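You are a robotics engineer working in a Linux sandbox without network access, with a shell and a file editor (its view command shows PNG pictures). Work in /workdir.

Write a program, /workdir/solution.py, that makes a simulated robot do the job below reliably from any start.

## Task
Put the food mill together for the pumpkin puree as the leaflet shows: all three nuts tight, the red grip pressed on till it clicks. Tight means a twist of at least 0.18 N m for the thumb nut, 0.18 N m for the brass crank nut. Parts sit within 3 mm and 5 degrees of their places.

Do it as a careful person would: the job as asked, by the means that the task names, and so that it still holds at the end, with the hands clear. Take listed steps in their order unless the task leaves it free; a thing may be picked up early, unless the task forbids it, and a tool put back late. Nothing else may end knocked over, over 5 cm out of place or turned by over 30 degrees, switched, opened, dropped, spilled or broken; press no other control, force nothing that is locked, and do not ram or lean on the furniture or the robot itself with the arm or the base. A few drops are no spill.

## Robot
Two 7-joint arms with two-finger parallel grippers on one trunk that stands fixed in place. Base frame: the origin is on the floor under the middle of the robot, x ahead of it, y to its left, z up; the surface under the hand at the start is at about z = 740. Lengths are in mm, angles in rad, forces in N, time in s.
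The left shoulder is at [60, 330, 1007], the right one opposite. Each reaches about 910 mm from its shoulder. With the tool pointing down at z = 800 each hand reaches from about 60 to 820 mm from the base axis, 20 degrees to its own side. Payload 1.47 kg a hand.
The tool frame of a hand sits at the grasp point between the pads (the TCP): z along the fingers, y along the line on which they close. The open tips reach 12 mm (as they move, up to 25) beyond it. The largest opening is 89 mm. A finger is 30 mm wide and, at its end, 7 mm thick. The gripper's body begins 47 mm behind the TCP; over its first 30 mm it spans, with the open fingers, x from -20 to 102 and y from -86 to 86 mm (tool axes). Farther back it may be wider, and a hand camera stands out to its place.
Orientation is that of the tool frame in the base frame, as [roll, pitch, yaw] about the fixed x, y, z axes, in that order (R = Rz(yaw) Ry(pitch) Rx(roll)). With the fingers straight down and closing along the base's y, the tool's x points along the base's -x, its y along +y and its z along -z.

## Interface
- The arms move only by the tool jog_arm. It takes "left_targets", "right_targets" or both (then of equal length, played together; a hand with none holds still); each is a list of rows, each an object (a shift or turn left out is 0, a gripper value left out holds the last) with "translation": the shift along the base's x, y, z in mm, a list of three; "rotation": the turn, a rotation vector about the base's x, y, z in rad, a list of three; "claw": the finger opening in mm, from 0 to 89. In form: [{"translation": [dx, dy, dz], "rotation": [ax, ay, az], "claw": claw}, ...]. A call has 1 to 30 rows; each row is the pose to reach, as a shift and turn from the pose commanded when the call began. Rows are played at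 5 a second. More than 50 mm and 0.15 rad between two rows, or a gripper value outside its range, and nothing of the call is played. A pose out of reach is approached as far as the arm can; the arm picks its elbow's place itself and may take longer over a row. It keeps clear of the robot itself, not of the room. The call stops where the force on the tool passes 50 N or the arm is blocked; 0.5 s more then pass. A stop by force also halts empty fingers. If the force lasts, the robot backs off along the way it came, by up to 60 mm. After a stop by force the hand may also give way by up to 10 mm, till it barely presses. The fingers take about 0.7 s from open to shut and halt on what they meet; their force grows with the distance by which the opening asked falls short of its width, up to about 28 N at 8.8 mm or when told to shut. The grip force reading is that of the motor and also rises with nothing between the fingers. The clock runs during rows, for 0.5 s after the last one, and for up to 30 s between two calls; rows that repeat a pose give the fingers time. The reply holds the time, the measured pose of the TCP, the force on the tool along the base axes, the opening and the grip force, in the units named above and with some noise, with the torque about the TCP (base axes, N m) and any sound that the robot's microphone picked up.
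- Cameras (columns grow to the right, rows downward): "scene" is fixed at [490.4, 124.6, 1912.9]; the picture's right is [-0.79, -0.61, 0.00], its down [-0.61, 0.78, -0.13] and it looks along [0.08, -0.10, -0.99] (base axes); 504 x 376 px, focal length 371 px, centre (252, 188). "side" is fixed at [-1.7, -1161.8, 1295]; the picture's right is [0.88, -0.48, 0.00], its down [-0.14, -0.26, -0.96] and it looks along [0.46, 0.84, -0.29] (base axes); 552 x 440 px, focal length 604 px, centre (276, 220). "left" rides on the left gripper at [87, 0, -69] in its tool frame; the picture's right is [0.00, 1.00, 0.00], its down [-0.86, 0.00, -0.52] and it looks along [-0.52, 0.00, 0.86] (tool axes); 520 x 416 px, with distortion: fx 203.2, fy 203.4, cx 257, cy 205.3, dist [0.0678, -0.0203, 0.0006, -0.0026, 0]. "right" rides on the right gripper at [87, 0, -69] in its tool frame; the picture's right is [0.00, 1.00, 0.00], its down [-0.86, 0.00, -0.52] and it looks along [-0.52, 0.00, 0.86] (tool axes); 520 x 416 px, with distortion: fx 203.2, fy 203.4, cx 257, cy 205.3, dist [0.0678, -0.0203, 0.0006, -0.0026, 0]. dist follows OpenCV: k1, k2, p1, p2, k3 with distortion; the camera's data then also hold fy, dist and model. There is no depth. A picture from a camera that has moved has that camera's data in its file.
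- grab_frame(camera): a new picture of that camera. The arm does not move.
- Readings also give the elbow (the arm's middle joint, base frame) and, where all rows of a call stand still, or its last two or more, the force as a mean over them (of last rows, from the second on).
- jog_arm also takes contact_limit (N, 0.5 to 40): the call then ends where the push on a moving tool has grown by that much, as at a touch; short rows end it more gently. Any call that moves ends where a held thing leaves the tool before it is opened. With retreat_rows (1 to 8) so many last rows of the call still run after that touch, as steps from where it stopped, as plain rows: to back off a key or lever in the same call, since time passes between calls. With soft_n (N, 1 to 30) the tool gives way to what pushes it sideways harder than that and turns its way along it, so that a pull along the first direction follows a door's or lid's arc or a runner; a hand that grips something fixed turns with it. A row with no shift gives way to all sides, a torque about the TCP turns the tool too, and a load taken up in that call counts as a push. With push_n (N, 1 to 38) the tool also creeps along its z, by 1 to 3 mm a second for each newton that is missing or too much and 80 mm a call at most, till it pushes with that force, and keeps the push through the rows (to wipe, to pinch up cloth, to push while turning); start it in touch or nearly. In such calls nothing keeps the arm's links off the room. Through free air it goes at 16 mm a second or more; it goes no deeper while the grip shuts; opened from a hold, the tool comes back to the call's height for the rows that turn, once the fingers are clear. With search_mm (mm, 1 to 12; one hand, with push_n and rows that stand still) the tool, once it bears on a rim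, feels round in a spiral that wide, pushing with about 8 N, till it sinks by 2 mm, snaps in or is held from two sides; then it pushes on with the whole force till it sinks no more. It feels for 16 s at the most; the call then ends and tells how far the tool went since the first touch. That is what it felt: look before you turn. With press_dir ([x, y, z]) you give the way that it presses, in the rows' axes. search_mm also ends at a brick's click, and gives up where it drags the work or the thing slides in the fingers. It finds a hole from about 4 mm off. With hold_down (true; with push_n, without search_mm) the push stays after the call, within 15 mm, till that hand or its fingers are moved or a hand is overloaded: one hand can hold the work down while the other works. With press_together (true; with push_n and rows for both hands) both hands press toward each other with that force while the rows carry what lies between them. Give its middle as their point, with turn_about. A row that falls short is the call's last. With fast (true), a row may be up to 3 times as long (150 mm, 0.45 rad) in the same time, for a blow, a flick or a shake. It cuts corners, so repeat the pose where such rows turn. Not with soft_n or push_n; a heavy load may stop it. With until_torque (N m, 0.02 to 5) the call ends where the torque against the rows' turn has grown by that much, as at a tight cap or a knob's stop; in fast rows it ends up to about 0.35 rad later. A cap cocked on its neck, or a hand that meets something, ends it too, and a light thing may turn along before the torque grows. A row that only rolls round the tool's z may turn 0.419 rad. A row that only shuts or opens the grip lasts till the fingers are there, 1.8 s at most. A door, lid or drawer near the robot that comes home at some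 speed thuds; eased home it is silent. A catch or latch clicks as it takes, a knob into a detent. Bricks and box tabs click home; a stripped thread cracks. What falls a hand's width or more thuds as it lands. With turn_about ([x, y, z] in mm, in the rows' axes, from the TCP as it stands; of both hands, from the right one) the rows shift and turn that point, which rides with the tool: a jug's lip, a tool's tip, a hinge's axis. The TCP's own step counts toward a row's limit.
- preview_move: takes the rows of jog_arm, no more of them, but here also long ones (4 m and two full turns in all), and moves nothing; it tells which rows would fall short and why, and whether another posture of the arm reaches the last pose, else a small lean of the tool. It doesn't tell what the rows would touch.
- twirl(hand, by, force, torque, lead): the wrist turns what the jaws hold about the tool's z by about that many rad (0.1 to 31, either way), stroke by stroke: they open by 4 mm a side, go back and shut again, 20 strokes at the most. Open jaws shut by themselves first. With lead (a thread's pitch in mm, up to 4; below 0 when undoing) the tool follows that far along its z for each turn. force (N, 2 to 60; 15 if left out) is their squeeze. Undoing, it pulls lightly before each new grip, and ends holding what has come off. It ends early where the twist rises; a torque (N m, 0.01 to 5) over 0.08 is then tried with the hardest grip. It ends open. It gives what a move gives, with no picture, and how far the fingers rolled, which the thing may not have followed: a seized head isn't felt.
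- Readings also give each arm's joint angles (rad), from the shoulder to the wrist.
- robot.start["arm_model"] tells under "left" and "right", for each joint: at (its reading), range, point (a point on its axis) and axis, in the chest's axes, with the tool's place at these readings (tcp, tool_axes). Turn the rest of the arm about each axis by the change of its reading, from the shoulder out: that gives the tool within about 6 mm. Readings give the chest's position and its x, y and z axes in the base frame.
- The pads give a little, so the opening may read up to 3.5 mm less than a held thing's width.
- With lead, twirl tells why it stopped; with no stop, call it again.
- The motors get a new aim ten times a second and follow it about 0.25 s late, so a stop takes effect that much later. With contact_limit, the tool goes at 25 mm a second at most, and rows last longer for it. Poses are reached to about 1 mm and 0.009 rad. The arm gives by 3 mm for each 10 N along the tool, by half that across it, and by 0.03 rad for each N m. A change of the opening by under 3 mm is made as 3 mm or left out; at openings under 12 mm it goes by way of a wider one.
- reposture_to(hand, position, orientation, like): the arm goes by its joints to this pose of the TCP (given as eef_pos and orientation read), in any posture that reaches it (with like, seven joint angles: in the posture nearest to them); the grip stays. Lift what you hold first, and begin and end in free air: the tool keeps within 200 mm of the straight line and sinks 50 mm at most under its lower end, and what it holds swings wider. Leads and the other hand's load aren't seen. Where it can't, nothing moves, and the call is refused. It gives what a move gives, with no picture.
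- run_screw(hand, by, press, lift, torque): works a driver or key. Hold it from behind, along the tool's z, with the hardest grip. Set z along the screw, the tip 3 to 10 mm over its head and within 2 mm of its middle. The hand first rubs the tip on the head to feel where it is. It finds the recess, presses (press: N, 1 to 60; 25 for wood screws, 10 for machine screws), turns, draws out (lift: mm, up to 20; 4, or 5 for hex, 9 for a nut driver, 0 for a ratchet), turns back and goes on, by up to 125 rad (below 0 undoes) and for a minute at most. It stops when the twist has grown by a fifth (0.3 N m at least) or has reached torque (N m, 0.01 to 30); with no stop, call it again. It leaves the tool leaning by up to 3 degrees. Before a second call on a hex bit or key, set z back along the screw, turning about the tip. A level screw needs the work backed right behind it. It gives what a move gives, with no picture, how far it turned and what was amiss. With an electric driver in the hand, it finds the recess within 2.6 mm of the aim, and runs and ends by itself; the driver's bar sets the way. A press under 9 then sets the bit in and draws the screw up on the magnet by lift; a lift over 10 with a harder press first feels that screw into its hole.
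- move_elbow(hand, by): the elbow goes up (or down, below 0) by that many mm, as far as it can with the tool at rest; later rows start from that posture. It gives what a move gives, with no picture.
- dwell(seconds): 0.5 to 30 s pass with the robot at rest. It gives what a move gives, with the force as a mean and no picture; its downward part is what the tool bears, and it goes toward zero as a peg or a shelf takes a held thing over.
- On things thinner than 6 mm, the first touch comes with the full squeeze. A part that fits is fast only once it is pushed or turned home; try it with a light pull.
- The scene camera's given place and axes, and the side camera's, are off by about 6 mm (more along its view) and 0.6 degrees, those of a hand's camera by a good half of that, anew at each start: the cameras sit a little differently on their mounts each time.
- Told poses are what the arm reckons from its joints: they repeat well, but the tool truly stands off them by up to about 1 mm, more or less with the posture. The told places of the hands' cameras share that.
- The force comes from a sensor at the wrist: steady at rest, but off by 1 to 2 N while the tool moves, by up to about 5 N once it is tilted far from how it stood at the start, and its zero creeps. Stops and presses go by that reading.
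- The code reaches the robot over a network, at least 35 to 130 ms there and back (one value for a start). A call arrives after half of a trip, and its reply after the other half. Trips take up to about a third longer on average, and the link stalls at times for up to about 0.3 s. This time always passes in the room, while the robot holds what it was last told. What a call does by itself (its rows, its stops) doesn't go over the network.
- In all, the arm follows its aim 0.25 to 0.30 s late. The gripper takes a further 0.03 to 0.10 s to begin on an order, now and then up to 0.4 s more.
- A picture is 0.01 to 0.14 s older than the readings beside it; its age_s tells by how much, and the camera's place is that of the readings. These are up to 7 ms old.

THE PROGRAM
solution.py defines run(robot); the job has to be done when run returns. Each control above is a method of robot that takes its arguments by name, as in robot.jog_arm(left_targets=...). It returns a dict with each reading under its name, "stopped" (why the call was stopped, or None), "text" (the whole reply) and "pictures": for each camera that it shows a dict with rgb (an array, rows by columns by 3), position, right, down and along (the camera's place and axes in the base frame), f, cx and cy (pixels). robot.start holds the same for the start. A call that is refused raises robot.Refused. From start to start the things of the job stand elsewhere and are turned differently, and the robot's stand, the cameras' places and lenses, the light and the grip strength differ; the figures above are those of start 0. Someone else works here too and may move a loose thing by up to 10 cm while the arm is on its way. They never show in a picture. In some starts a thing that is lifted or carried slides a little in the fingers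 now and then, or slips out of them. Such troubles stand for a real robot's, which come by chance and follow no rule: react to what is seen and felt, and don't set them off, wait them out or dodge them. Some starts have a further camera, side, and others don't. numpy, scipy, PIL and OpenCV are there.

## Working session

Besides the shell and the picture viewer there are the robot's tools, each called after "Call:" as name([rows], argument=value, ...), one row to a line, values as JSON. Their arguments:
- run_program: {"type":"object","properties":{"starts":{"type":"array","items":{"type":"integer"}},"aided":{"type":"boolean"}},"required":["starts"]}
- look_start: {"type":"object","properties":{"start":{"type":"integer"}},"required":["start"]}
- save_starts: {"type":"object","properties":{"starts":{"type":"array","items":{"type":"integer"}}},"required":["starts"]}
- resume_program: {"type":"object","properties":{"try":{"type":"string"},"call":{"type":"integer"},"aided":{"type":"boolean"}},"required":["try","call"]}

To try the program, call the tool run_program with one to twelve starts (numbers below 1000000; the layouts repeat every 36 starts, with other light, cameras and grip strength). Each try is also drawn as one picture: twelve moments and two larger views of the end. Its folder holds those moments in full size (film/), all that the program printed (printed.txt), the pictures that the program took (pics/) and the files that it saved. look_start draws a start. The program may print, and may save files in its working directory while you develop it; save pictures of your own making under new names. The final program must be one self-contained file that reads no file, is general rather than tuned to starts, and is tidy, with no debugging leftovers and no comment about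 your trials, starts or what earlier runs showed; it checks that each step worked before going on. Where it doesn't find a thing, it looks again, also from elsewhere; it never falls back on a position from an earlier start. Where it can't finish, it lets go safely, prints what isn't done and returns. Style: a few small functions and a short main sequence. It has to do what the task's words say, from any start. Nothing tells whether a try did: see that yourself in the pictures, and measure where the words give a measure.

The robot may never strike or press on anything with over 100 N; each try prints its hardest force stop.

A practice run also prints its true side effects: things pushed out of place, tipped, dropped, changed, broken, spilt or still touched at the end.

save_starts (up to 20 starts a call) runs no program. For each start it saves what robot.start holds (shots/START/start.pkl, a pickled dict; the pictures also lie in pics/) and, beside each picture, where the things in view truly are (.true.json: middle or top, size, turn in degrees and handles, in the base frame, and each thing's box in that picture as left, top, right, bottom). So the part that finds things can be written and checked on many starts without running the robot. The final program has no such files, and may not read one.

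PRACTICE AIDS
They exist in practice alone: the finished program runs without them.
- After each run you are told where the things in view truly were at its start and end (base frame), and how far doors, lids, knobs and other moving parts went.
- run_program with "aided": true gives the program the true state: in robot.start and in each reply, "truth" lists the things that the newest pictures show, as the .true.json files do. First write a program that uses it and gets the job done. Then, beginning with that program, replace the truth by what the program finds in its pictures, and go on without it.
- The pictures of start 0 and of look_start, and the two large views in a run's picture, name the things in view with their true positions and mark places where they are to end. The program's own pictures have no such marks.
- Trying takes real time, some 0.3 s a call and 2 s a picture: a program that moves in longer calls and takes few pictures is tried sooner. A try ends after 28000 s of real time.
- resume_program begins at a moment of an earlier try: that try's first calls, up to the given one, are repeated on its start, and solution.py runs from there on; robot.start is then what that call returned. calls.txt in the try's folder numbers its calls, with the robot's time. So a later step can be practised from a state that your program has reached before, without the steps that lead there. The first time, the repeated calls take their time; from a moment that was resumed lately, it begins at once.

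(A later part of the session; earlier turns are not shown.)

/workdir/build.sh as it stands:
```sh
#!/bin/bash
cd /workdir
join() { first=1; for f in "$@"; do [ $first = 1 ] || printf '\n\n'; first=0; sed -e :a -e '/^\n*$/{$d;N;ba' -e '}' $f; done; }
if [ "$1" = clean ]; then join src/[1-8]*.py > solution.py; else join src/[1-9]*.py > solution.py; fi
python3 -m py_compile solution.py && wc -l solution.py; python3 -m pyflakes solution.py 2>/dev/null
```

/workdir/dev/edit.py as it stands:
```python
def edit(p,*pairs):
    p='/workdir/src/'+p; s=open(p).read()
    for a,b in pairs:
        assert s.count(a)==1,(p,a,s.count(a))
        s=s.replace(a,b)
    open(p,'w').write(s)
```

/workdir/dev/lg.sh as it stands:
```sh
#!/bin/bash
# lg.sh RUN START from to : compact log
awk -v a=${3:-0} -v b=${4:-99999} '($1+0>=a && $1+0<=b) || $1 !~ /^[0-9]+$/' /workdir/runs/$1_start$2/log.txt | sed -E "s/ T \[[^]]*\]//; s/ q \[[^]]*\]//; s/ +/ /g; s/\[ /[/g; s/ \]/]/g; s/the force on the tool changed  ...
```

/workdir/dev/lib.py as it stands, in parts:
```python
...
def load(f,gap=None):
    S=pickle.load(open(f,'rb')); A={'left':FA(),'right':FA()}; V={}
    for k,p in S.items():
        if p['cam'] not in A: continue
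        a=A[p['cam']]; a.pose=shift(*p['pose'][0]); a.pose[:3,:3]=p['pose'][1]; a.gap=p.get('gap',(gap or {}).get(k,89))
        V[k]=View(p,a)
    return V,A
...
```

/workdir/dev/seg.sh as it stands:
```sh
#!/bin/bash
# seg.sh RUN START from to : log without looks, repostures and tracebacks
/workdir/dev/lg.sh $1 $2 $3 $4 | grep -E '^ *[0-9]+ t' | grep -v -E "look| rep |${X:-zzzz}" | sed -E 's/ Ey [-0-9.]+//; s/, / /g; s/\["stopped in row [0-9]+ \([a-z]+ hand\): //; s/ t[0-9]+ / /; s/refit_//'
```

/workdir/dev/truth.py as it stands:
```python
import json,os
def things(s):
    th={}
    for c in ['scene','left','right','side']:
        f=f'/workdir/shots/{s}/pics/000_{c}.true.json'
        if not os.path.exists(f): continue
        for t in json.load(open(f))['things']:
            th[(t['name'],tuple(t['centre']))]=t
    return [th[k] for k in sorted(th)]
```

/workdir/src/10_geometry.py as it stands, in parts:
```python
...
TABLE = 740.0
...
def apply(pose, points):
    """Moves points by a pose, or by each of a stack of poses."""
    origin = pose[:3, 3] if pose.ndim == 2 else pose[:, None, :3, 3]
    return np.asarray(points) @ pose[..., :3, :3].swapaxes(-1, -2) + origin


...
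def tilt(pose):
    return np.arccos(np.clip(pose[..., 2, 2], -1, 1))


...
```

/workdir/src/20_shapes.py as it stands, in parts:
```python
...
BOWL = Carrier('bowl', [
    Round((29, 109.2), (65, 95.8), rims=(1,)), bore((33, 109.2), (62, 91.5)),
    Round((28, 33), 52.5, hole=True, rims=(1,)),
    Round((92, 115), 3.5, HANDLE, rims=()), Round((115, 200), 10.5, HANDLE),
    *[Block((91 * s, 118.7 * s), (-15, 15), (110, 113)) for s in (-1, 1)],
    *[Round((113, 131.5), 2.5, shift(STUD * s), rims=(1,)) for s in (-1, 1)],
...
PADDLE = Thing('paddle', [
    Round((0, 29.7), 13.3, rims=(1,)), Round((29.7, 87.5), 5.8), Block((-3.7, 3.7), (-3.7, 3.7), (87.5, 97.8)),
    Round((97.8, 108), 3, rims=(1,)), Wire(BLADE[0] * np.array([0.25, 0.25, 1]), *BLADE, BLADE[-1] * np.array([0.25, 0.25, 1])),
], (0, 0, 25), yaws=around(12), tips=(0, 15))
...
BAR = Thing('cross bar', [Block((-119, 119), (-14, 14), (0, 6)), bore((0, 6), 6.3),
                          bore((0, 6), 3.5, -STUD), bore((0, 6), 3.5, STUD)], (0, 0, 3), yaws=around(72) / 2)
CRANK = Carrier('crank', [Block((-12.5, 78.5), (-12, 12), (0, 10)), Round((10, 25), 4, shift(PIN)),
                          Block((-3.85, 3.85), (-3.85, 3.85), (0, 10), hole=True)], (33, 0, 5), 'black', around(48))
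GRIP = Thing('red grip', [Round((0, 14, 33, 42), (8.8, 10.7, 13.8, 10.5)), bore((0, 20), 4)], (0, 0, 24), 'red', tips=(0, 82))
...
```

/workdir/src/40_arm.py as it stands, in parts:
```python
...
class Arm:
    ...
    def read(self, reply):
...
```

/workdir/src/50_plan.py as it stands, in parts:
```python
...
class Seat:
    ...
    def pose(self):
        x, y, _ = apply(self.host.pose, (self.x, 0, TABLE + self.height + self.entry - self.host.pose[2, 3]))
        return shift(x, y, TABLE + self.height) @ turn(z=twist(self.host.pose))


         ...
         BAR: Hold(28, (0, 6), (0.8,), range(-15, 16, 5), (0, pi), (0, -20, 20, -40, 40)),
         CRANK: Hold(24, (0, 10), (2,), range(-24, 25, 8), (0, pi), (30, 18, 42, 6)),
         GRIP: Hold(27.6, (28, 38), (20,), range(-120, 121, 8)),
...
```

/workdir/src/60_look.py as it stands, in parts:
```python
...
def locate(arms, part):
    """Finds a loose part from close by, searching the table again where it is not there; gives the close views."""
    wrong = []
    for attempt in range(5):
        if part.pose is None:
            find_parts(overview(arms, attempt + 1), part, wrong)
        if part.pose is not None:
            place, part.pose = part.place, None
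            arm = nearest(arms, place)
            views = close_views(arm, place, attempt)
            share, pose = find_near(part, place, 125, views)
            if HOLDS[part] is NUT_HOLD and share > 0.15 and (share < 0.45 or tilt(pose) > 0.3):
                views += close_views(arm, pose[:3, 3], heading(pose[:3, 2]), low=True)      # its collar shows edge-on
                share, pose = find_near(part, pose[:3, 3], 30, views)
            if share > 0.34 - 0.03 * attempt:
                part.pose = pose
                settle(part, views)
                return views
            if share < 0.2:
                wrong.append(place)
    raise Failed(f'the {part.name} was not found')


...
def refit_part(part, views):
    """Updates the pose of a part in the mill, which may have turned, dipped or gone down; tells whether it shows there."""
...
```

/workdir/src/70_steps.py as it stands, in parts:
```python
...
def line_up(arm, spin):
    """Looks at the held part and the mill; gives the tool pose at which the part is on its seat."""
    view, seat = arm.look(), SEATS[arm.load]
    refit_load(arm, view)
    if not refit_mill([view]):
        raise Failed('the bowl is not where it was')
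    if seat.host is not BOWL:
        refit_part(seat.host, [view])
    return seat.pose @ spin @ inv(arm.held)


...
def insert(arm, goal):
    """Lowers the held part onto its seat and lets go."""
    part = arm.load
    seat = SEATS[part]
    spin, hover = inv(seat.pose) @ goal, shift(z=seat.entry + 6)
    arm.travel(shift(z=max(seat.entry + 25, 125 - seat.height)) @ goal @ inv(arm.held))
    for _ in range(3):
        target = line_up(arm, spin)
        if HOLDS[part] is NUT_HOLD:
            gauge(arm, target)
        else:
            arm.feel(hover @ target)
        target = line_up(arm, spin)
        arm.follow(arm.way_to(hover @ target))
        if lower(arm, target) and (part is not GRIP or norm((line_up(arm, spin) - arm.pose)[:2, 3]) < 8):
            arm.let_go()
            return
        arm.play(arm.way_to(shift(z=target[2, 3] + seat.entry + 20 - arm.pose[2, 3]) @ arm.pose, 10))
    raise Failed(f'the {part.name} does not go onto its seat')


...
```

View /workdir/v/a.png

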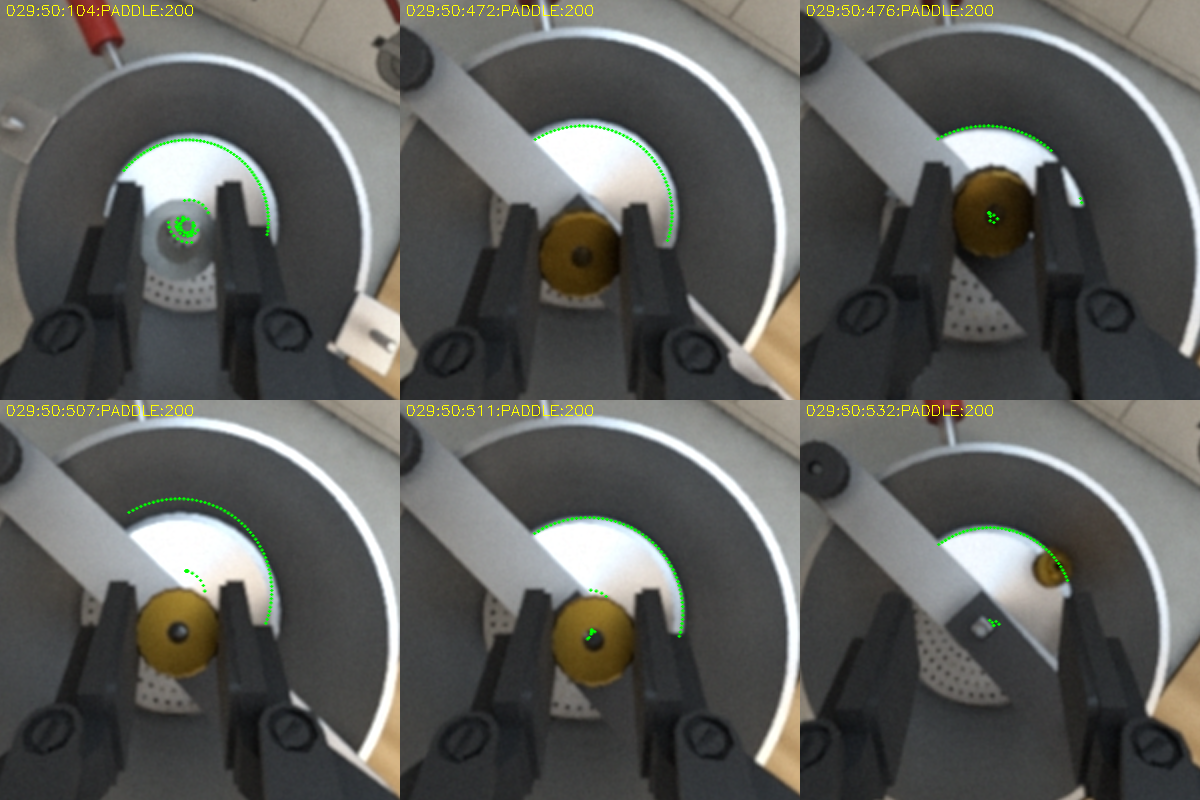

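```bash
cd /workdir; export OMP_NUM_THREADS=1; python - <<'E'
import json,glob,collections
d=collections.defaultdict(list)
for s in range(36):
    seen={}
    for f in glob.glob(f'shots/{s}/pics/*.true.json')+glob.glob(f'shots/{s}/*.true.json'):
        j=json.load(open(f))
        L=j if isinstance(j,list) else j.get('things',j)
        for t in L:
            seen[(t['name'],tuple(t.get('centre',t.get('top',(0,)))))]=t
    for (n,c),t in seen.items():
        if t.get('tilt',0)>1: d[n].append((s,t['tilt'],c[2]))
for n,v in d.items(): print(n,v)
E
python dev/v2.py 029:50:461:BRASS_NUT:60 029:50:463:BRASS_NUT:60 029:50:466:BRASS_NUT:80; W=170 dev/seg.sh 029 68 505 600 | grep -v -E "refit|= mill" | cut -c1-150 | head -70
```

```text
crank grip [(0, 83, 753.0), (1, 83, 753.0), (2, 82, 753.0), (3, 83, 753.0), (4, 82, 753.0), (5, 83, 753.0), (6, 83, 753.0), (7, 83, 753.0), (8, 83, 753.0), (9, 83, 753.0), (10, 83, 753.0), (11, 83, 753.0), (12, 83, 753.0), (13, 83, 753.0), (14, 83, 753.0), (15, 83, 753.0), (16, 83, 753.0), (17, 83, 753.0), (18, 83, 753.0), (19, 83, 753.0), (20, 83, 753.0), (21, 83, 753.0), (22, 83, 753.0), (23, 83, 753.0), (24, 83, 753.0), (25, 83, 753.0), (26, 83, 753.0), (27, 83, 753.0), (28, 83, 753.0), (29, 83, 753.0), (30, 83, 753.0), (32, 83, 753.0), (33, 83, 753.0), (34, 83, 753.0), (35, 83, 753.0)]
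bearing sleeve [(1, 90, 750.0), (2, 90, 750.0), (34, 90, 750.0)]
mill crank [(4, 4, 756.0), (7, 15, 764.0), (8, 10, 765.0), (9, 17, 766.0), (18, 11, 766.0), (32, 6, 757.0), (35, 13, 763.0)]
brass crank nut [(4, 90, 752.0), (10, 90, 752.0), (32, 15, 749.0)]
thumb nut [(5, 31, 750.0), (16, 24, 750.0), (25, 17, 749.0), (30, 52, 752.0), (32, 44, 752.0), (34, 37, 751.0)]
mill paddle [(14, 18, 794.0), (15, 12, 795.0), (24, 11, 795.0), (35, 18, 794.0)]
 505 = part True m0.59/60 second thumb nut [612.8 47.3 865.6] y-91.0 t0.0 ERR [0.8 -0.7 -1.4] (y-70 t0)
 505 = screw True second thumb nut
 505 = assemble DONE second thumb nut
 505 > assemble crank
 506 . l 2 [617.5 43. 950.7] [-179.9 0.1 -27.3] F [0.1 0.2 -0.2] g 36.5 
 509 . r 2 [540.8 -139.1 942.] [180. -25.9 0.1] F [0.0 -0.3 -0.4] g 89.0 
 512 = part True m0.37/280 paddle [625.3 -56.2 829.4] y-90.2 t1.0 ERR [1.3 -0.2 -0.6] (y-90 t0)
 512 > locate crank
 513 . r 2 [540.5 22.3 965.8] [-180. -25.7 0.] F [0.1 -0.1 -0.5] g 89.0 
 516 . l 2 [605.4 331.6 942.4] [-179.9 -26. -0.2] F [0.4 0.3 -0.3] g 89.0 
 519 = find 0.63 crank [672. 242.6 754.7] y-3.1 t7.6 ERR [2. -1.4 -1.3] (y-3 t6)
 519 = settle crank [672. 242.6 756.1] y-3.1 t7.6 ERR [2. -1.4 0.1] (y-3 t6)
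 519 = plan_carry 1.85 left lean 8>0 yaw -3>-90 goal [610. -55.4 863.5]
 519 > pick crank
 521 . l 3 [653.2 235.3 823.1] [-173.1 -2.5 -3.4] F [0.2 0.4 -0.3] g 42.2 
 523 . l 17 {cl: 4} [656.6 241. 776.3] [-173.5 -2.6 -3.3] F [0.3 0.3 1.0] g 42.2 TOUCH
 523 FAILED in pick the fingers do not get round the crank
 523 FAILED in carry the fingers do not get round the crank
 524 . l 4 [656.4 241.1 777.3] [-173.6 -2.6 -3.4] F [0.1 0.4 -0.2] g 60.5 
 525 . l 3 [656.5 240.6 862.2] [-173.6 -2.6 -3.4] F [-0.3 0.2 -0.2] g 60.5 
 527 . r 4 [310.2 -330. 1059.9] [179.9 0. -0.1] F [-0.2 -0.1 -0.5] g 89.0 
 529 . r 2 [540.3 -137.2 941.7] [179.9 -26.1 0.2] F [0.0 -0.1 -0.5] g 89.0 
 536 = part True m0.38/281 paddle [625.2 -56.8 829.3] y-90.3 t0.7 ERR [1.2 -0.8 -0.7] (y-90 t0)
 536 > locate crank
 537 . r 2 [540.6 -136.6 971.9] [-179.9 -25.7 0.] F [-0.1 -0.2 -0.4] g 89.0 
 540 . l 2 [602.3 324.3 942.1] [-180. -25.9 0.3] F [-0.1 0.1 0.1] g 89.0 
 543 = find 0.62 crank [673.7 242.8 754.5] y-3.1 t7.8 ERR [1.7 -1.2 -1.5] (y-3 t6)
 543 = settle crank [673.7 242.8 756.1] y-3.1 t7.8 ERR [1.7 -1.2 0.1] (y-3 t6)
 543 = plan_carry 2.22 left lean 13>8 yaw -4>-90 goal [609.8 -56.4 863.5]
 543 > pick crank
 545 . l 3 [669.5 232.1 826.6] [-172.8 -10.4 -4.2] F [0.3 0.3 -0.1] g 34.6 
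 547 . l 18 {cl: 4} [678.5 240.4 779.7] [-173.1 -10.9 -4.6] F [0.2 0.3 0.1] g 34.6 TOUCH
 547 FAILED in pick the fingers do not get round the crank
 547 FAILED in carry the fingers do not get round the crank
 548 . l 4 [677.8 240.4 779.8] [-173.3 -10.9 -4.6] F [0.1 0.3 -0.2] g 52.5 
 549 . l 3 [677.5 239.3 863.8] [-173.3 -10.9 -4.6] F [0.2 0.0 -0.6] g 52.5 
 551 . r 4 [309.8 -329.6 1059.8] [-179.9 0. 0.] F [-0.2 -0.4 -0.5] g 89.0 
 553 . r 2 [540.4 -137.1 942.3] [-179.9 -25.8 0.] F [-0.1 -0.1 -0.6] g 89.0 
 560 = part True m0.39/280 paddle [625.3 -56.9 829.2] y-90.2 t0.7 ERR [1.3 -0.9 -0.8] (y-90 t0)
 560 > locate crank
 561 . r 2 [540.4 -136.9 971.8] [180. -25.8 -0.1] F [-0.4 -0.3 -0.6] g 89.0 
 564 . l 2 [604.3 324.5 941.9] [179.7 -25.8 -0.2] F [-0.1 0.3 -0.7] g 89.0 
 567 = find 0.63 crank [675.7 243.6 754.3] y-3.0 t7.5 ERR [1.7 -0.4 -1.7] (y-3 t6)
 567 = settle crank [675.7 243.6 756.1] y-3.0 t7.5 ERR [1.7 -0.4 0.1] (y-3 t6)
 567 = plan_carry 2.67 left lean 8>0 yaw -3>-90 goal [609.9 -56.5 863.5]
 567 > pick crank
 569 . l 3 [669. 235.4 825.3] [-173.1 -2.9 -3.3] F [0.0 0.1 -0.2] g 33.9 
 571 . l 18 {cl: 4} [672. 241.5 777.7] [-173.5 -2.9 -3.3] F [0.2 0.1 0.0] g 33.9 TOUCH
 571 FAILED in pick the fingers do not get round the crank
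 571 FAILED in carry the fingers do not get round the crank
 572 . l 4 [671.3 241.6 777.8] [-173.5 -2.4 -3.3] F [0.2 -0.2 -0.2] g 51.8 
 573 . l 3 [671.8 241.4 862.7] [-173.5 -2.4 -3.3] F [-0.1 0.4 -0.1] g 51.8 
 575 . r 4 [310.4 -330.1 1059.9] [-179.9 -0.1 -0.1] F [-0.2 -0.5 -0.5] g 89.0 
 577 . r 2 [539.5 -137.6 942.6] [-179.7 -25.7 -0.2] F [-0.3 -0.3 -0.4] g 89.0 
 584 = part True m0.37/278 paddle [625.4 -56.8 829.3] y-90.2 t0.6 ERR [1.4 -0.8 -0.7] (y-90 t0)
 584 > locate crank
 585 . r 2 [540.2 -137.3 972.] [-179.8 -25.8 0.] F [-0.3 -0.3 -0.5] g 89.0 
 588 . l 2 [606. 324.5 942.] [179.9 -25.7 0.2] F [-0.1 0.1 0.1] g 89.0 
 591 = find 0.62 crank [676.5 243.9 754.2] y-3.0 t7.4 ERR [1.5 -1.1 -1.8] (y-3 t6)
 591 = settle crank [676.5 243.9 755.9] y-3.0 t7.4 ERR [1.5 -1.1 -0.1] (y-3 t6)
 591 = plan_carry 2.89 left lean 7>0 yaw -3>-90 goal [609.9 -56.5 863.5]
 591 > pick crank
 593 . l 3 [646.7 236.1 823.1] [-173.1 -2.8 -3.1] F [0.0 0.5 -0.2] g 33.6 
 595 . l 17 {cl: 4} [649.2 243.1 774.5] [-173.5 -2.4 -3.1] F [0.1 0.2 -0.3] g 33.6 TOUCH
 595 FAILED in pick the fingers do not get round the crank
 595 FAILED in carry the fingers do not get round the crank
 596 . l 4 [649.4 243. 774.9] [-173.5 -2.4 -3.1] F [-0.2 0.3 -0.5] g 51.5 
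 597 . l 3 [648.9 242.5 862.6] [-173.5 -2.4 -3.1] F [-0.3 0.1 -0.3] g 51.5 
 599 . r 4 [310.4 -330.3 1060.1] [-179.9 0.1 0.] F [-0.3 -0.5 -0.3] g 89.0 
```

```bash
cd /workdir; export OMP_NUM_THREADS=1; python dev/v2.py 029:50:463:BRASS_NUT:60 029:68:517:CRANK:140 029:68:519:CRANK:140 029:68:522:CRANK:240 029:68:546:CRANK:240 029:68:594:CRANK:240 2>&1 | tail -3; grep -E "look" runs/029_start68/log.txt | awk '$1>512 && $1<600{printf "%s ",$1}'
```

```text
517 519 522 530 532 534 536 541 543 546 554 556 558 560 565 567 570 578 580 582 584 589 591 594 
```

View /workdir/v/a.png

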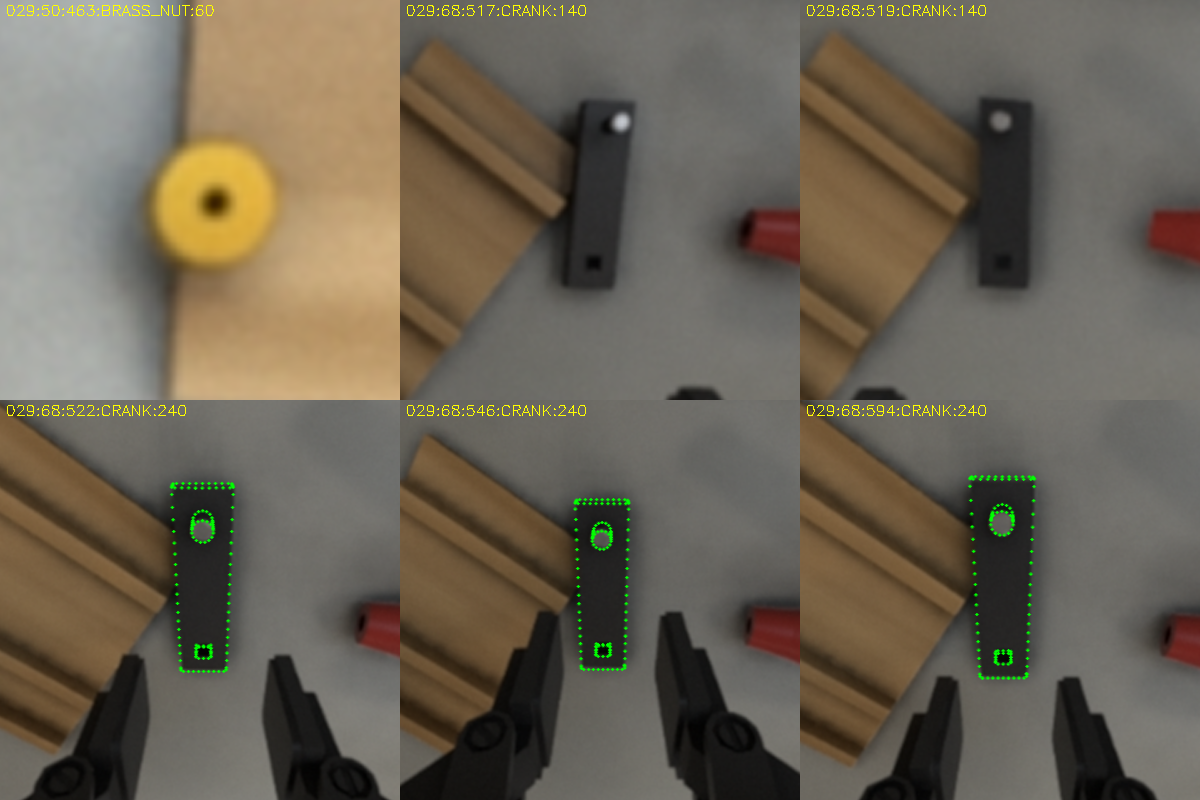

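```bash
cd /workdir; python - <<'E'
import json,glob
for s in (32,29,4,7):
    seen={}
    for f in glob.glob(f'shots/{s}/pics/*.true.json')+glob.glob(f'shots/{s}/*.true.json'):
        j=json.load(open(f))
        L=j if isinstance(j,list) else j.get('things',j)
        for t in L: seen[t['name']]=t
    print(s,[ {k:v for k,v in t.items() if k not in('box',)} for n,t in seen.items() if 'rest' in n or 'mill crank' in n or 'cover' in n])
print(list(seen))
E
W=170 dev/seg.sh 029 68 615 630 | grep -v -E "refit|= mill" | cut -c1-150; grep -E ' 17 | 18 ' runs/029_start68/log.txt | awk '$1>520' | cut -c1-220 | sed -E 's/ +/ /g'; cat runs/029_start68/calls.txt | sed -n '520,524p'
```

```text
32 [{'name': 'mill crank', 'centre': [673.0, 251.0, 757.0], 'size': [91.0, 24.0, 25.0], 'yaw': 2.0, 'tilt': 6, 'foot_top_z': [740.0, 773.0]}, {'name': 'clear panel cover', 'centre': [605.0, -445.0, 768.0], 'size': [196.0, 110.0, 56.0], 'yaw': 0.0, 'tilt': 0, 'foot_top_z': [740.0, 796.0]}]
29 [{'name': 'mill crank', 'centre': [730.0, 250.0, 757.0], 'size': [91.0, 24.0, 25.0], 'yaw': 52.0, 'tilt': 0, 'foot_top_z': [745.0, 770.0]}, {'name': 'clear panel cover', 'centre': [605.0, -495.0, 768.0], 'size': [196.0, 110.0, 56.0], 'yaw': 0.0, 'tilt': 0, 'foot_top_z': [740.0, 796.0]}]
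4 [{'name': 'mill crank', 'centre': [654.0, 295.0, 756.0], 'size': [91.0, 24.0, 25.0], 'yaw': 124.0, 'tilt': 4, 'foot_top_z': [740.0, 772.0]}, {'name': 'ribbed rest', 'centre': [591.0, 352.0, 747.0], 'size': [100.0, 180.0, 15.0], 'yaw': -76.0, 'tilt': 0, 'foot_top_z': [740.0, 755.0]}, {'name': 'clear panel cover', 'centre': [605.0, -395.0, 768.0], 'size': [196.0, 110.0, 56.0], 'yaw': 0.0, 'tilt': 0, 'foot_top_z': [740.0, 796.0]}]
7 [{'name': 'mill crank', 'centre': [661.0, 279.0, 764.0], 'size': [91.0, 24.0, 25.0], 'yaw': -16.0, 'tilt': 15, 'foot_top_z': [740.0, 788.0]}, {'name': 'clear panel cover', 'centre': [605.0, -495.0, 768.0], 'size': [196.0, 110.0, 56.0], 'yaw': 0.0, 'tilt': 0, 'foot_top_z': [740.0, 796.0]}, {'name': 'ribbed rest', 'centre': [566.0, 292.0, 747.0], 'size': [100.0, 180.0, 15.0], 'yaw': -58.0, 'tilt': 0, 'foot_top_z': [740.0, 755.0]}]
['food mill bowl', 'sieve disc', 'mill paddle', 'bearing sleeve', 'cross bar', 'mill crank', 'thumb nut', 'brass crank nut', 'crank grip', 'clear panel cover', 'mill parts board', 'ribbed rest']
 615 = find 0.60 crank [677.9 244.4 754.] y-2.9 t7.6 ERR [1.9 -0.6 -2.] (y-3 t6)
 615 = settle crank [677.9 244.4 755.8] y-2.9 t7.6 ERR [1.9 -0.6 -0.2] (y-3 t6)
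 615 = plan_carry 4.06 left lean 13>8 yaw -3>-90 goal [609.9 -56.4 863.5]
 619 = plan_carry 4.73 left lean 20>16 yaw -4>-90 goal [465.1 48. 740.]
 619 = plan_carry 1.60 right lean 0>0 yaw 90>90 goal [609.9 -56.4 863.5]
 619 > pick crank
 624 . l 2 [673.7 235.2 826.3] [-172.9 -10.5 -4.3] F [0.1 0.2 -0.2] g 33.6 
 626 . l 17 {cl: 4} [682.2 241.3 779.8] [-173.3 -10.5 -4.2] F [-0.2 0.1 0.1] g 33.6 TOUCH
 626 FAILED in pick the fingers do not get round the crank
 626 Traceback (most recent call last):
 626 END
 523 t886 w2258 . l 17 {'contact_limit': 4} [656.6 241. 776.3] [-173.5 -2.6 -3.3] F [0.3, 0.3, 1.0] T [0.02, -0.07, 0.0] g 42.2 q [ 0.2 0.7 -0. 1.7 -0.2 0.8 0.2] Ey 289.0 ["stopped in row 17 (left hand): th
 547 t921 w2326 . l 18 {'contact_limit': 4} [678.5 240.4 779.7] [-173.1 -10.9 -4.6] F [0.2, 0.3, 0.1] T [-0.05, 0.0, 0.01] g 34.6 q [ 0.2 0.6 -0. 1.8 -0.2 0.6 0.3] Ey 288.9 ["stopped in row 17 (left hand): th
 571 t960 w2401 . l 18 {'contact_limit': 4} [672. 241.5 777.7] [-173.5 -2.9 -3.3] F [0.2, 0.1, 0.0] T [0.03, 0.0, 0.01] g 33.9 q [ 0.2 0.7 0. 1.6 -0.2 0.8 0.2] Ey 290.0 ["stopped in row 17 (left hand): the
 595 t995 w2479 . l 17 {'contact_limit': 4} [649.2 243.1 774.5] [-173.5 -2.4 -3.1] F [0.1, 0.2, -0.3] T [-0.04, -0.02, 0.02] g 33.6 q [ 0.2 0.6 -0. 1.7 -0.2 0.8 0.2] Ey 289.0 ["stopped in row 17 (left hand):
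 626 t1039 w2552 . l 17 {'contact_limit': 4} [682.2 241.3 779.8] [-173.3 -10.5 -4.2] F [-0.2, 0.1, 0.1] T [-0.03, -0.06, 0.01] g 33.6 q [ 0.2 0.7 -0.1 1.7 -0.2 0.6 0.3] Ey 284.9 ["stopped in row 16 (left hand)
520 880.6 s reposture_to
521 881.9 s jog_arm
522 882.0 s grab_frame
523 886.0 s jog_arm
524 887.7 s jog_arm
```

```bash
cd /workdir; grep -h -E '= settle .*nut' runs/02[2-9]_*/log.txt | sed -E 's/.* t([0-9.]+) ERR .* t([0-9]+)\)/\1 \2/' | awk '{k=($1>0.5||$2>0)?$1"/"$2:"ok"; c[k]++} END{for(k in c) printf "%s:%d ",k,c[k]; print ""}'; cat dev/lib.py | head -70
```

```text
13.7/17:1 44.1/44:1 46.8/44:1 13.1/0:1 31.2/31:1 20.1/17:1 15.7/0:1 8.7/0:1 20.4/15:1 90.0/90:9 ok:49 53.9/52:1 14.4/0:1 53.5/52:1 
import sys,glob,pickle,time,types
sys.path.insert(0,'/workdir/dev')
exec(''.join(open(f).read() for f in sorted(glob.glob('/workdir/src/[1-8]*.py'))))
np.set_printoptions(precision=2,suppress=True,linewidth=200)
from truth import things
def fake(): return types.SimpleNamespace(camera_error=np.eye(4),gap=89,pose=None)
class FA:
    def __init__(s): s.camera_error=np.eye(4); s.gap=89
def load(f,gap=None):
    S=pickle.load(open(f,'rb')); A={'left':FA(),'right':FA()}; V={}
    for k,p in S.items():
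        if p['cam'] not in A: continue
        a=A[p['cam']]; a.pose=shift(*p['pose'][0]); a.pose[:3,:3]=p['pose'][1]; a.gap=p.get('gap',(gap or {}).get(k,89))
        V[k]=View(p,a)
    return V,A
def overlay(v,items,size=None,out=400,others=(),full=False):
    us=[v.project(apply(M,shown_edges(t,M,v,[o for o in others if o is not t])[:,:3])) for t,M in items]; u=np.vstack(us)
    im=v.lens['rgb'][...,::-1].copy()
    if full:
        s=full; A=np.array([[s,0,(s-1)/2],[0,s,(s-1)/2]],float); sz=(int(520*s),int(416*s))
        im[(v.clear==0)&(cv2.dilate(v.clear,np.ones((3,3)))>0)]=(255,0,0)
    else:
        c=v.project(apply(items[0][1],items[0][0].middle)); size=size or (np.abs(u-c).max()*2+16 if len(u) else 60); s=out/size; sz=(out,out)
        A=np.array([[s,0,out/2-c[0]*s],[0,s,out/2-c[1]*s]])
    im=cv2.warpAffine(im,A,sz,flags=cv2.INTER_CUBIC)
    for q in u*s+A[:,2]: cv2.circle(im,tuple(np.round(q*8).astype(int)),6 if full else 9,(0,255,0),-1,cv2.LINE_AA,3)
    return im
def sheet(ims,cols,name='a'):
    ims=list(ims)+[ims[0]*0]*(-len(ims)%cols)
    cv2.imwrite(f'/workdir/v/{name}.png',np.vstack([np.hstack(ims[i:i+cols]) for i in range(0,len(ims),cols)]))
def true_bowl(s):
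    t=[t for t in things(s) if t['name']=='food mill bowl'][0]
    return shift(*t['centre'][:2],740)@turn(z=radians(t['yaw']))@shift(25.5,-11)
def show(M): return '%s rv%s'%(M[:3,3],np.degrees(rotation_vector(M)))
def views_of(run,s,ns=None):
    """views from a run's views.pkl: dict n -> View (with .rec)"""
    f=open(f'/workdir/runs/{run}_start{s}/views.pkl','rb'); V={}; A={'left':FA(),'right':FA()}
    while True:
        try: r=pickle.load(f)
        except EOFError: break
        if ns is not None and r['n'] not in ns: continue
        p=dict(r['picture']); p['rgb']=cv2.imdecode(p['rgb'],1); a=FA(); a.pose=r['pose']; a.gap=r['gap']; a.camera_error=r['error']
        v=View(p,a); v.rec=r; V[r['n']]=v
    return V
def restore(v):
    for t,p,m in zip(THINGS,v.rec['poses'],v.rec['mounted']): t.pose,t.mounted=p,m
```

```bash
cd /workdir; export OMP_NUM_THREADS=1; grep -E '= settle .*nut' runs/02[2-9]_*/log.txt | sed -E 's/ +/ /g' | grep -E ' t(13.7|13.1|20.1|15.7|8.7|20.4|14.4) ' | cut -c1-170; grep -h -E '= find .*nut .*ERR' runs/02[79]_*/log.txt | sed -E 's/.* t([0-9.]+) ERR .* t([0-9]+)\)/\1 \2/' | awk '$2==0{printf "%d ",$1}'
```

```text
runs/026_start68/log.txt: 70 t122 w304 = settle brass nut [ 669.1 -269. 749.1] y5.1 t20.4 ERR [ 0.1 -0. 0.1] (y-31 t15)
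runs/027_start65/log.txt: 279 t455 w977 = settle second thumb nut [ 669.1 -407.8 748.3] y-6.8 t8.7 ERR [0.1 0.2 1.3] (y-4 t0)
runs/027_start65/log.txt: 610 t932 w1861 = settle brass nut [ 811.4 -405.1 748.6] y-0.3 t13.1 ERR [ 0.4 -2.1 1.6] (y-43 t0)
runs/029_start50/log.txt: 463 t802 w2134 = settle brass nut [636.2 -68. 756.3] y-10.1 t14.4 ERR [-0.8 -3. 1.3] (y-115 t0)
runs/029_start61/log.txt: 263 t430 w1014 = settle second thumb nut [ 663.8 -223.9 748.7] y3.5 t13.7 ERR [ 0.8 0.1 -0.3] (y-14 t17)
runs/029_start61/log.txt: 287 t465 w1111 = settle second thumb nut [ 663.3 -224.3 749.1] y7.6 t20.1 ERR [ 0.3 -0.3 0.1] (y-14 t17)
runs/029_start61/log.txt: 472 t757 w1946 = settle brass nut [ 508.5 -254.6 754.9] y-4.7 t15.7 ERR [ 2.5 0.4 -0.1] (y-165 t0)
5 4 6 3 3 1 3 5 5 6 5 4 5 14 5 1 3 6 1 2 2 0 9 3 3 8 3 8 13 5 6 3 6 25 2 12 8 6 8 13 9 4 3 1 2 14 5 4 7 0 9 3 7 3 5 4 2 6 5 1 3 4 17 1 8 5 1 7 2 1 6 4 2 1 15 4 5 1 16 5 2 4 3 3 5 18 1 
```

```bash
cd /workdir; W=150 dev/seg.sh 029 51 40 56 | cut -c1-150; W=150 dev/seg.sh 029 51 625 700 | grep -v -E "= mill|load match" | cut -c1-150; cat runs/029_start51/printed.txt
```

```text
 42 = calibrate True [1.2 0.6 -4.] [-0.2 0.1 0.] bowl [625. 16.2 806.] y-89.8 t0.0 ERR [-2. 0.2 -0.] (y-90 t0)
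 42 = find_wall 595
 42 = find 0.79 leaflet [880.3 -610. 874.5] y0.0 t0.0 ERR [1.3 -600. 1.5] (y-90 t0)
 42 = find 0.60 leaflet [878.4 -9.1 874.5] y0.0 t0.0 ERR [-0.6 0.9 1.5] (y-90 t0)
 42 = find 0.50 sieve disc [547.1 210.7 749.] y0.0 t0.5 ERR [-1.9 0.7 -1.] (y-92 t0)
 42 = find 0.45 paddle [511.8 -193.8 793.] y-50.3 t13.8 ERR [1.8 2.2 -2.] (y-51 t12)
 42 = find 0.78 cross bar [632.8 373.9 755.9] y-0.0 t0.6 ERR [-2.2 0.9 -2.1] (y0 t0)
 42 = find 0.69 crank [679. 430. 750.] y8.5 t1.2 ERR [-2. 1. -2.] (y8 t0)
 42 = find 0.59 red grip [430.8 -32.3 752.6] y7.6 t84.8 ERR [-1.2 1.7 -0.4] (y117 t83)
 42 = find 0.65 brass nut [476.6 -109.4 745.5] y2.3 t5.2 ERR [0.6 0.6 -1.5] (y-46 t0)
 42 = find 0.72 first thumb nut [755.5 -302.8 744.6] y4.1 t4.0 ERR [1.5 0.2 -2.4] (y-14 t0)
 42 = find 0.68 second thumb nut [869.7 -260.5 745.8] y-4.0 t7.7 ERR [0.7 0.5 -1.2] (y-51 t0)
 42 = find 0.70 sleeve [616. -188.5 769.6] y4.8 t0.3 ERR [1. 0.5 -1.4] (y-109 t0)
 42 > assemble sieve disc
 42 > locate sieve disc
 44 . l 2 [477.2 130.1 929.1] [-179.7 -25.5 -0.1] F [-0.4 -0.1 0.2] g 88.8 
 47 = find 0.66 sieve disc [547. 210.8 750.2] y-0.0 t0.8 ERR [-2. 0.8 0.2] (y-92 t0)
 47 = settle sieve disc [547.3 210.9 750.5] y-0.0 t0.0 ERR [-1.7 0.9 0.5] (y-92 t0)
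 47 = plan_carry 0.70 left lean 8>8 yaw -15>-30 goal [614.1 -9.3 773.]
 47 > pick sieve disc
 49 . l 2 [538.6 212. 830.8] [-179.9 -8. -15.] F [-0.4 -0.1 0.0] g 35.6 
 51 . l 17 {cl: 4} [544.6 211.2 776.4] [-179.9 -8. -15.] F [-0.4 -0.1 -0.1] g 35.6 
 52 . l 2 [544.6 211.2 776.5] [-179.9 -8. -15.] F [-0.5 -0.2 0.0] g 0.0 
 52 FAILED in pick the fingers missed the sieve disc
 52 FAILED in carry the fingers missed the sieve disc
 53 . l 4 [544.6 211.2 776.6] [-179.9 -8. -15.] F [-0.6 -0.3 -0.1] g 18.0 
 54 . l 3 [545.3 211.4 862.2] [-179.9 -8. -15.] F [-0.2 -0.2 -0.2] g 18.0 
 56 . r 4 [309.8 -329.8 1060.1] [179.9 -0.3 0.2] F [0.3 0.0 -0.3] g 88.8 
 626 . r 17 {cl: 4} [439.3 -53. 773.2] [-170.4 18. -59.1] F [0.8 -0.5 -0.1] g 46.4 
 627 . r 2 [438.9 -52.7 773.2] [-170.5 18.5 -59.2] F [0.6 -0.3 0.0] g 27.6 
 627 = pick m0.64 gap 27.6 red grip [431.9 -32.9 753.3] y-24.0 t82.8 ERR [-0.1 1.1 0.3] (y117 t83)
 627 > insert 
 628 . r 4 [438.7 -53.2 868.5] [-170.5 18.4 -59.2] F [0.9 -0.6 0.1] g 27.6 
 629 REFUSED reposture_to it found no way there; nothing moved
 630 . r 6 [552.6 -74.9 941.8] [-150. -41.6 -8.3] F [1.8 -1.0 0.5] g 27.6 
 630 REFUSED reposture_to it found no way there; nothing moved
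 631 . r 3 [568. -77.6 964.5] [-157.3 -51.7 1.8] F [1.5 -0.8 0.3] g 27.6 
 631 REFUSED reposture_to it found no way there; nothing moved
 632 . r 4 [593.6 -81.1 965.5] [-179.1 -64.1 25.8] F [1.2 -1.1 -0.1] g 27.6 
 633 . r 2 [593.2 -83. 957.2] [-179.1 -64.1 25.8] F [1.6 -1.1 -0.5] g 27.6 
 634 = load from [-32.1 0.2 34.9] moved [-0.6 -0.3 -1.3] [0. -1.6 0.] red grip [607.8 -75.3 934.1] y56.6 t1.5 ERR [-0.2 0.7 0.1] (y-160 t1)
 634 = part True m0.55/60 crank [610.8 -40.7 876.] y-93.4 t0.2 ERR [0.8 1.3 1.] (y-94 t1)
 635 . r 11 {cl: 4} [593.5 -82.2 937.9] [-179.6 -65.2 26.3] F [1.4 -0.8 0.4] g 27.6 
 636 = load from [-32.7 -0.1 33.6] moved [2.6 0.3 -2.1] [-0. -0. -0.1] red grip [607.9 -74.9 918.4] y56.8 t0.5 ERR [-1.1 0.1 3.4] (y-160 t
 636 = part True m0.54/53 crank [610.7 -40.9 876.] y-93.4 t0.2 ERR [0.7 1.1 1.] (y-94 t1)
 637 . r 2 [594.5 -80.2 935.2] [-179.3 -65.7 25.5] F [1.3 -1.0 -0.1] g 27.6 
 638 . r 9 {cl: 4} [594.9 -80.3 930.4] [-179.3 -65.7 25.5] F [1.3 -1.1 0.7] g 27.6 TOUCH
 638 > pass_rim above 15.0
 639 . r 2 [593.8 -81.4 932.8] [-179. -66.1 25.7] F [1.5 -1.2 0.0] g 27.6 
 640 . r 5 {cl: 4} [595.1 -81.8 930.1] [-179.3 -66. 26.] F [1.3 -1.2 0.9] g 27.6 TOUCH
 641 . r 12 {'push_n': 4} [595. -80.7 930.] [-179.1 -66.2 25.9] F [1.4 -0.3 3.5] g 27.6 
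 642 . r 2 [594.7 -86.6 933.2] [-179.7 -65.2 26.3] F [1.9 -1.2 0.1] g 27.6 
 643 . r 5 {cl: 4} [593.6 -86.3 930.5] [-179.4 -65.7 26.] F [1.6 -1.1 0.3] g 27.6 TOUCH
 644 . r 12 {'push_n': 4} [593.8 -85.2 920.4] [-178.8 -65.7 25.3] F [1.7 0.2 -0.1] g 27.6 
 644 = pass_rim True above 5.0
 645 . r 8 {cl: 4} [594.5 -85.4 916.6] [-178.4 -66. 24.9] F [2.1 -0.4 1.6] g 27.6 TOUCH
 645 = lower True above 1.2
 646 = load from [-30.1 0.1 31.5] moved [0.1 -0.2 -0.3] [0.1 -0.3 0.5] red grip [609. -78. 897.6] y56.3 t0.7 ERR [-1. 0. 4.6] (y-160 t1)
 646 = part True m0.48/49 crank [611.9 -42.3 875.9] y-91.5 t0.1 ERR [0.9 1.7 0.9] (y-91 t2)
 647 . r 4 [594.2 -85.7 917.4] [-178.8 -65.5 25.2] F [1.8 -1.5 0.4] g 45.6 
 647 = insert 
 648 . r 5 [594.5 -85.3 962.4] [-178.7 -65.5 25.2] F [1.5 -1.1 0.3] g 45.6 
 649 = part True m0.43/85 crank [611.2 -41.6 876.] y-92.7 t0.4 ERR [1.2 0.4 1.] (y-92 t1)
 649 = part False m0.25/29 red grip [609.5 -74.5 896.1] y-92.7 t0.3 ERR [0.5 1.5 2.1] (y-160 t1)
 649 = sits False red grip
 649 FAILED in carry the red grip is not seen on its seat
 650 . l 4 [310.1 329.8 1060.5] [-179.8 0. 0.1] F [-1.1 0.0 -1.6] g 54.5 
 651 . r 4 [594.5 -85.4 962.1] [-178.8 -65.5 25.2] F [1.4 -1.1 0.4] g 63.6 
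 652 . r 2 [594.2 -85.4 979.1] [-178.7 -65.5 25.2] F [1.9 -0.9 0.4] g 63.6 
 655 . r 2 [542.8 -87.8 955.7] [180. -25.6 -0.1] F [1.3 -0.4 0.4] g 88.8 
 658 = part True m0.52/235 crank [611.5 -41.3 875.3] y-92.0 t0.8 ERR [1.5 0.7 0.3] (y-92 t1)
 658 = part True m0.49/89 red grip [610.2 -73.3 893.5] y-92.0 t0.1 ERR [1.2 2.7 -0.5] (y-160 t1)
 658 = sits True red grip
 658 > fasten_grip 
 659 . r 2 [542.7 71.1 960.4] [180. -25.6 -0.1] F [1.0 -0.5 0.2] g 88.8 
 661 . r 2 [610.3 -74.4 971.1] [179.8 0.1 29.9] F [1.1 -0.5 0.0] g 0.0 
 662 = part True m0.46/130 crank [612. -40.9 875.7] y-91.6 t1.7 ERR [2. 1.1 0.7] (y-92 t1)
 662 = part True m0.58/61 red grip [612.5 -74.1 895.7] y-91.6 t0.3 ERR [3.5 1.9 1.7] (y-160 t1)
 663 . r 2 [612.5 -74.2 948.7] [179.8 0.1 29.8] F [1.1 -0.3 0.6] g 0.0 
 664 . r 9 {cl: 4} [613.2 -74.3 939.1] [179.8 0.1 29.9] F [1.2 -0.6 0.9] g 0.0 TOUCH
 665 . r 8 {'push_n': 12} [614.8 -73.9 937.9] [179.6 -0.5 29.8] F [0.0 -1.6 12.4] g 0.0 
 666 . r 8 {'push_n': 16} [615.4 -75.4 937.3] [179.9 -0.8 29.9] F [0.5 -3.3 16.5] g 0.0 ['heard: snap']
 667 . r 10 [612.4 -74.2 960.6] [-179.9 -0.1 30.] F [1.1 -0.1 -0.1] g 0.0 
 667 = assemble DONE red grip
 667 > set_crank 
 668 . r 2 [612.1 -74.3 974.2] [-179.9 -0.1 30.] F [1.5 -0.3 0.3] g 0.0 
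 670 . r 2 [541.6 -88.9 973.8] [179.9 -25.9 -0.2] F [1.3 -0.7 0.2] g 88.8 
 673 = part True m0.49/244 crank [612.4 -41.2 875.6] y-90.1 t0.6 ERR [1.4 0.8 0.6] (y-90 t1)
 673 = part True m0.67/154 paddle [628.8 -8. 829.9] y-92.5 t0.5 ERR [2.8 1. -1.1] (y-92 t1)
 673 = plan_carry 1.36 right lean 1>0 yaw 90>88 goal [612.6 -8.2 863.3]
 675 . r 2 [610.8 -38.2 944.5] [179.2 0. 89.8] F [1.2 -0.6 0.0] g 41.6 
 676 . r 17 {cl: 4} [612.4 -38.4 889.6] [179.2 0. 89.8] F [0.9 -0.3 0.1] g 41.6 
 677 . r 2 [611.9 -38.6 889.8] [179.5 -0.2 89.9] F [-0.5 -2.1 0.0] g 24.0 
 678 . r 2 [611. -38.8 889.6] [179.9 0. 88.3] F [0.8 -0.1 0.0] g 24.0 
 679 . r 4 [611.1 -38.9 889.6] [179.9 0. 88.2] F [1.1 -0.4 0.0] g 42.0 
 680 . r 5 [610.8 -39.1 934.5] [179.9 0. 88.2] F [1.4 -0.6 0.1] g 42.0 
 681 . r 2 [610.9 -39.3 974.2] [179.9 0. 88.2] F [1.2 -0.3 0.2] g 42.0 
 683 . r 2 [543.7 -89.8 974.4] [-179.9 -25.7 0.1] F [1.3 -0.3 0.2] g 88.8 
 686 = part True m0.50/248 crank [610.8 -40.8 875.6] y-91.6 t0.7 ERR [0.8 1.2 0.6] (y-92 t0)
 686 = part True m0.66/159 paddle [627.4 -8.5 829.7] y-93.7 t0.7 ERR [2.4 1.5 -0.3] (y-94 t0)
 686 = set_crank SET
 687 . l 4 [310.3 329.6 1060.5] [-179.8 0. 0.1] F [-1.3 -0.1 -1.5] g 72.4 
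 688 . r 4 [543. 70.8 974.] [-179.9 -25.7 0.1] F [1.7 -0.5 -0.3] g 88.8 
 689 . r 2 [543.2 70.9 989.6] [-179.9 -25.7 0.1] F [1.6 -0.5 0.1] g 88.8 
 690 END
Trying again: the fingers missed the sieve disc.
Trying again: the red grip is not seen on its seat.
```

```bash
cd /workdir; cp -r src src_old7; python - <<'E'
exec(open('dev/edit.py').read())
edit('src/50_plan.py',
("""        x, y, _ = apply(self.host.pose, (self.x, 0, TABLE + self.height + self.entry - self.host.pose[2, 3]))
""","""        base = (BOWL if self.host is PADDLE and BAR.mounted else self.host).pose        # the bar centres the shaft
        x, y, _ = apply(base, (self.x, 0, TABLE + self.height + self.entry - base[2, 3]))
"""),
("(30, 18, 42, 6))","(30, 18, 42, 6, 54))"))
edit('src/70_steps.py',
("""    if seat.host is not BOWL:
        refit_part(seat.host, [view])""","""    if arm.load in (PADDLE, CRANK, GRIP):
        refit_part(seat.host, [view])"""),
("(part is not GRIP or norm((line_up(arm, spin) - arm.pose)[:2, 3]) < 8)","(not seat.travel or norm((line_up(arm, spin) - arm.pose)[:2, 3]) < 6.5)"))
edit('src/60_look.py',("tilt(pose) > 0.3):","tilt(pose) > 0.15):"))
E
./build.sh; for s in 51 54 56 57 61 66; do grep -E 'refit_(part|mill)' runs/029_start$s/log.txt | tail -3 | sed -E 's/.*(bowl|crank|paddle) .* (y[-0-9.]+) t.*\((y[-0-9]+) .*/\1 \2 \3/' | tr '\n' ' '; echo; done; grep -h -E "= (lower|refit_load)|> insert|= pick" runs/029_start5[1467]/log.txt | grep -A1 -E "lower True" | grep refit_load | wc -l
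```

```text
1884 solution.py
bowl y-93.2 y-93 crank y-91.6 y-92 paddle y-93.7 y-94 
bowl y-95.6 y-96 crank y-95.0 y-95 paddle y-95.5 y-96 
bowl y-101.0 y-101 crank y-100.1 y-100 paddle y-100.0 y-101 
bowl y-99.1 y-99 crank y-98.9 y-99 paddle y-99.0 y-99 
bowl y-94.4 y-95 crank y-90.8 y-91 paddle y-97.1 y-99 
bowl y-94.9 y-95 crank y-92.6 y-92 paddle y-94.0 y-94 
4Traceback (most recent call last):
  File "<stdin>", line 2, in <module>
  File "<string>", line 2, in edit
FileNotFoundError: [Errno 2] No such file or directory: '/workdir/src/src/50_plan.py'
```

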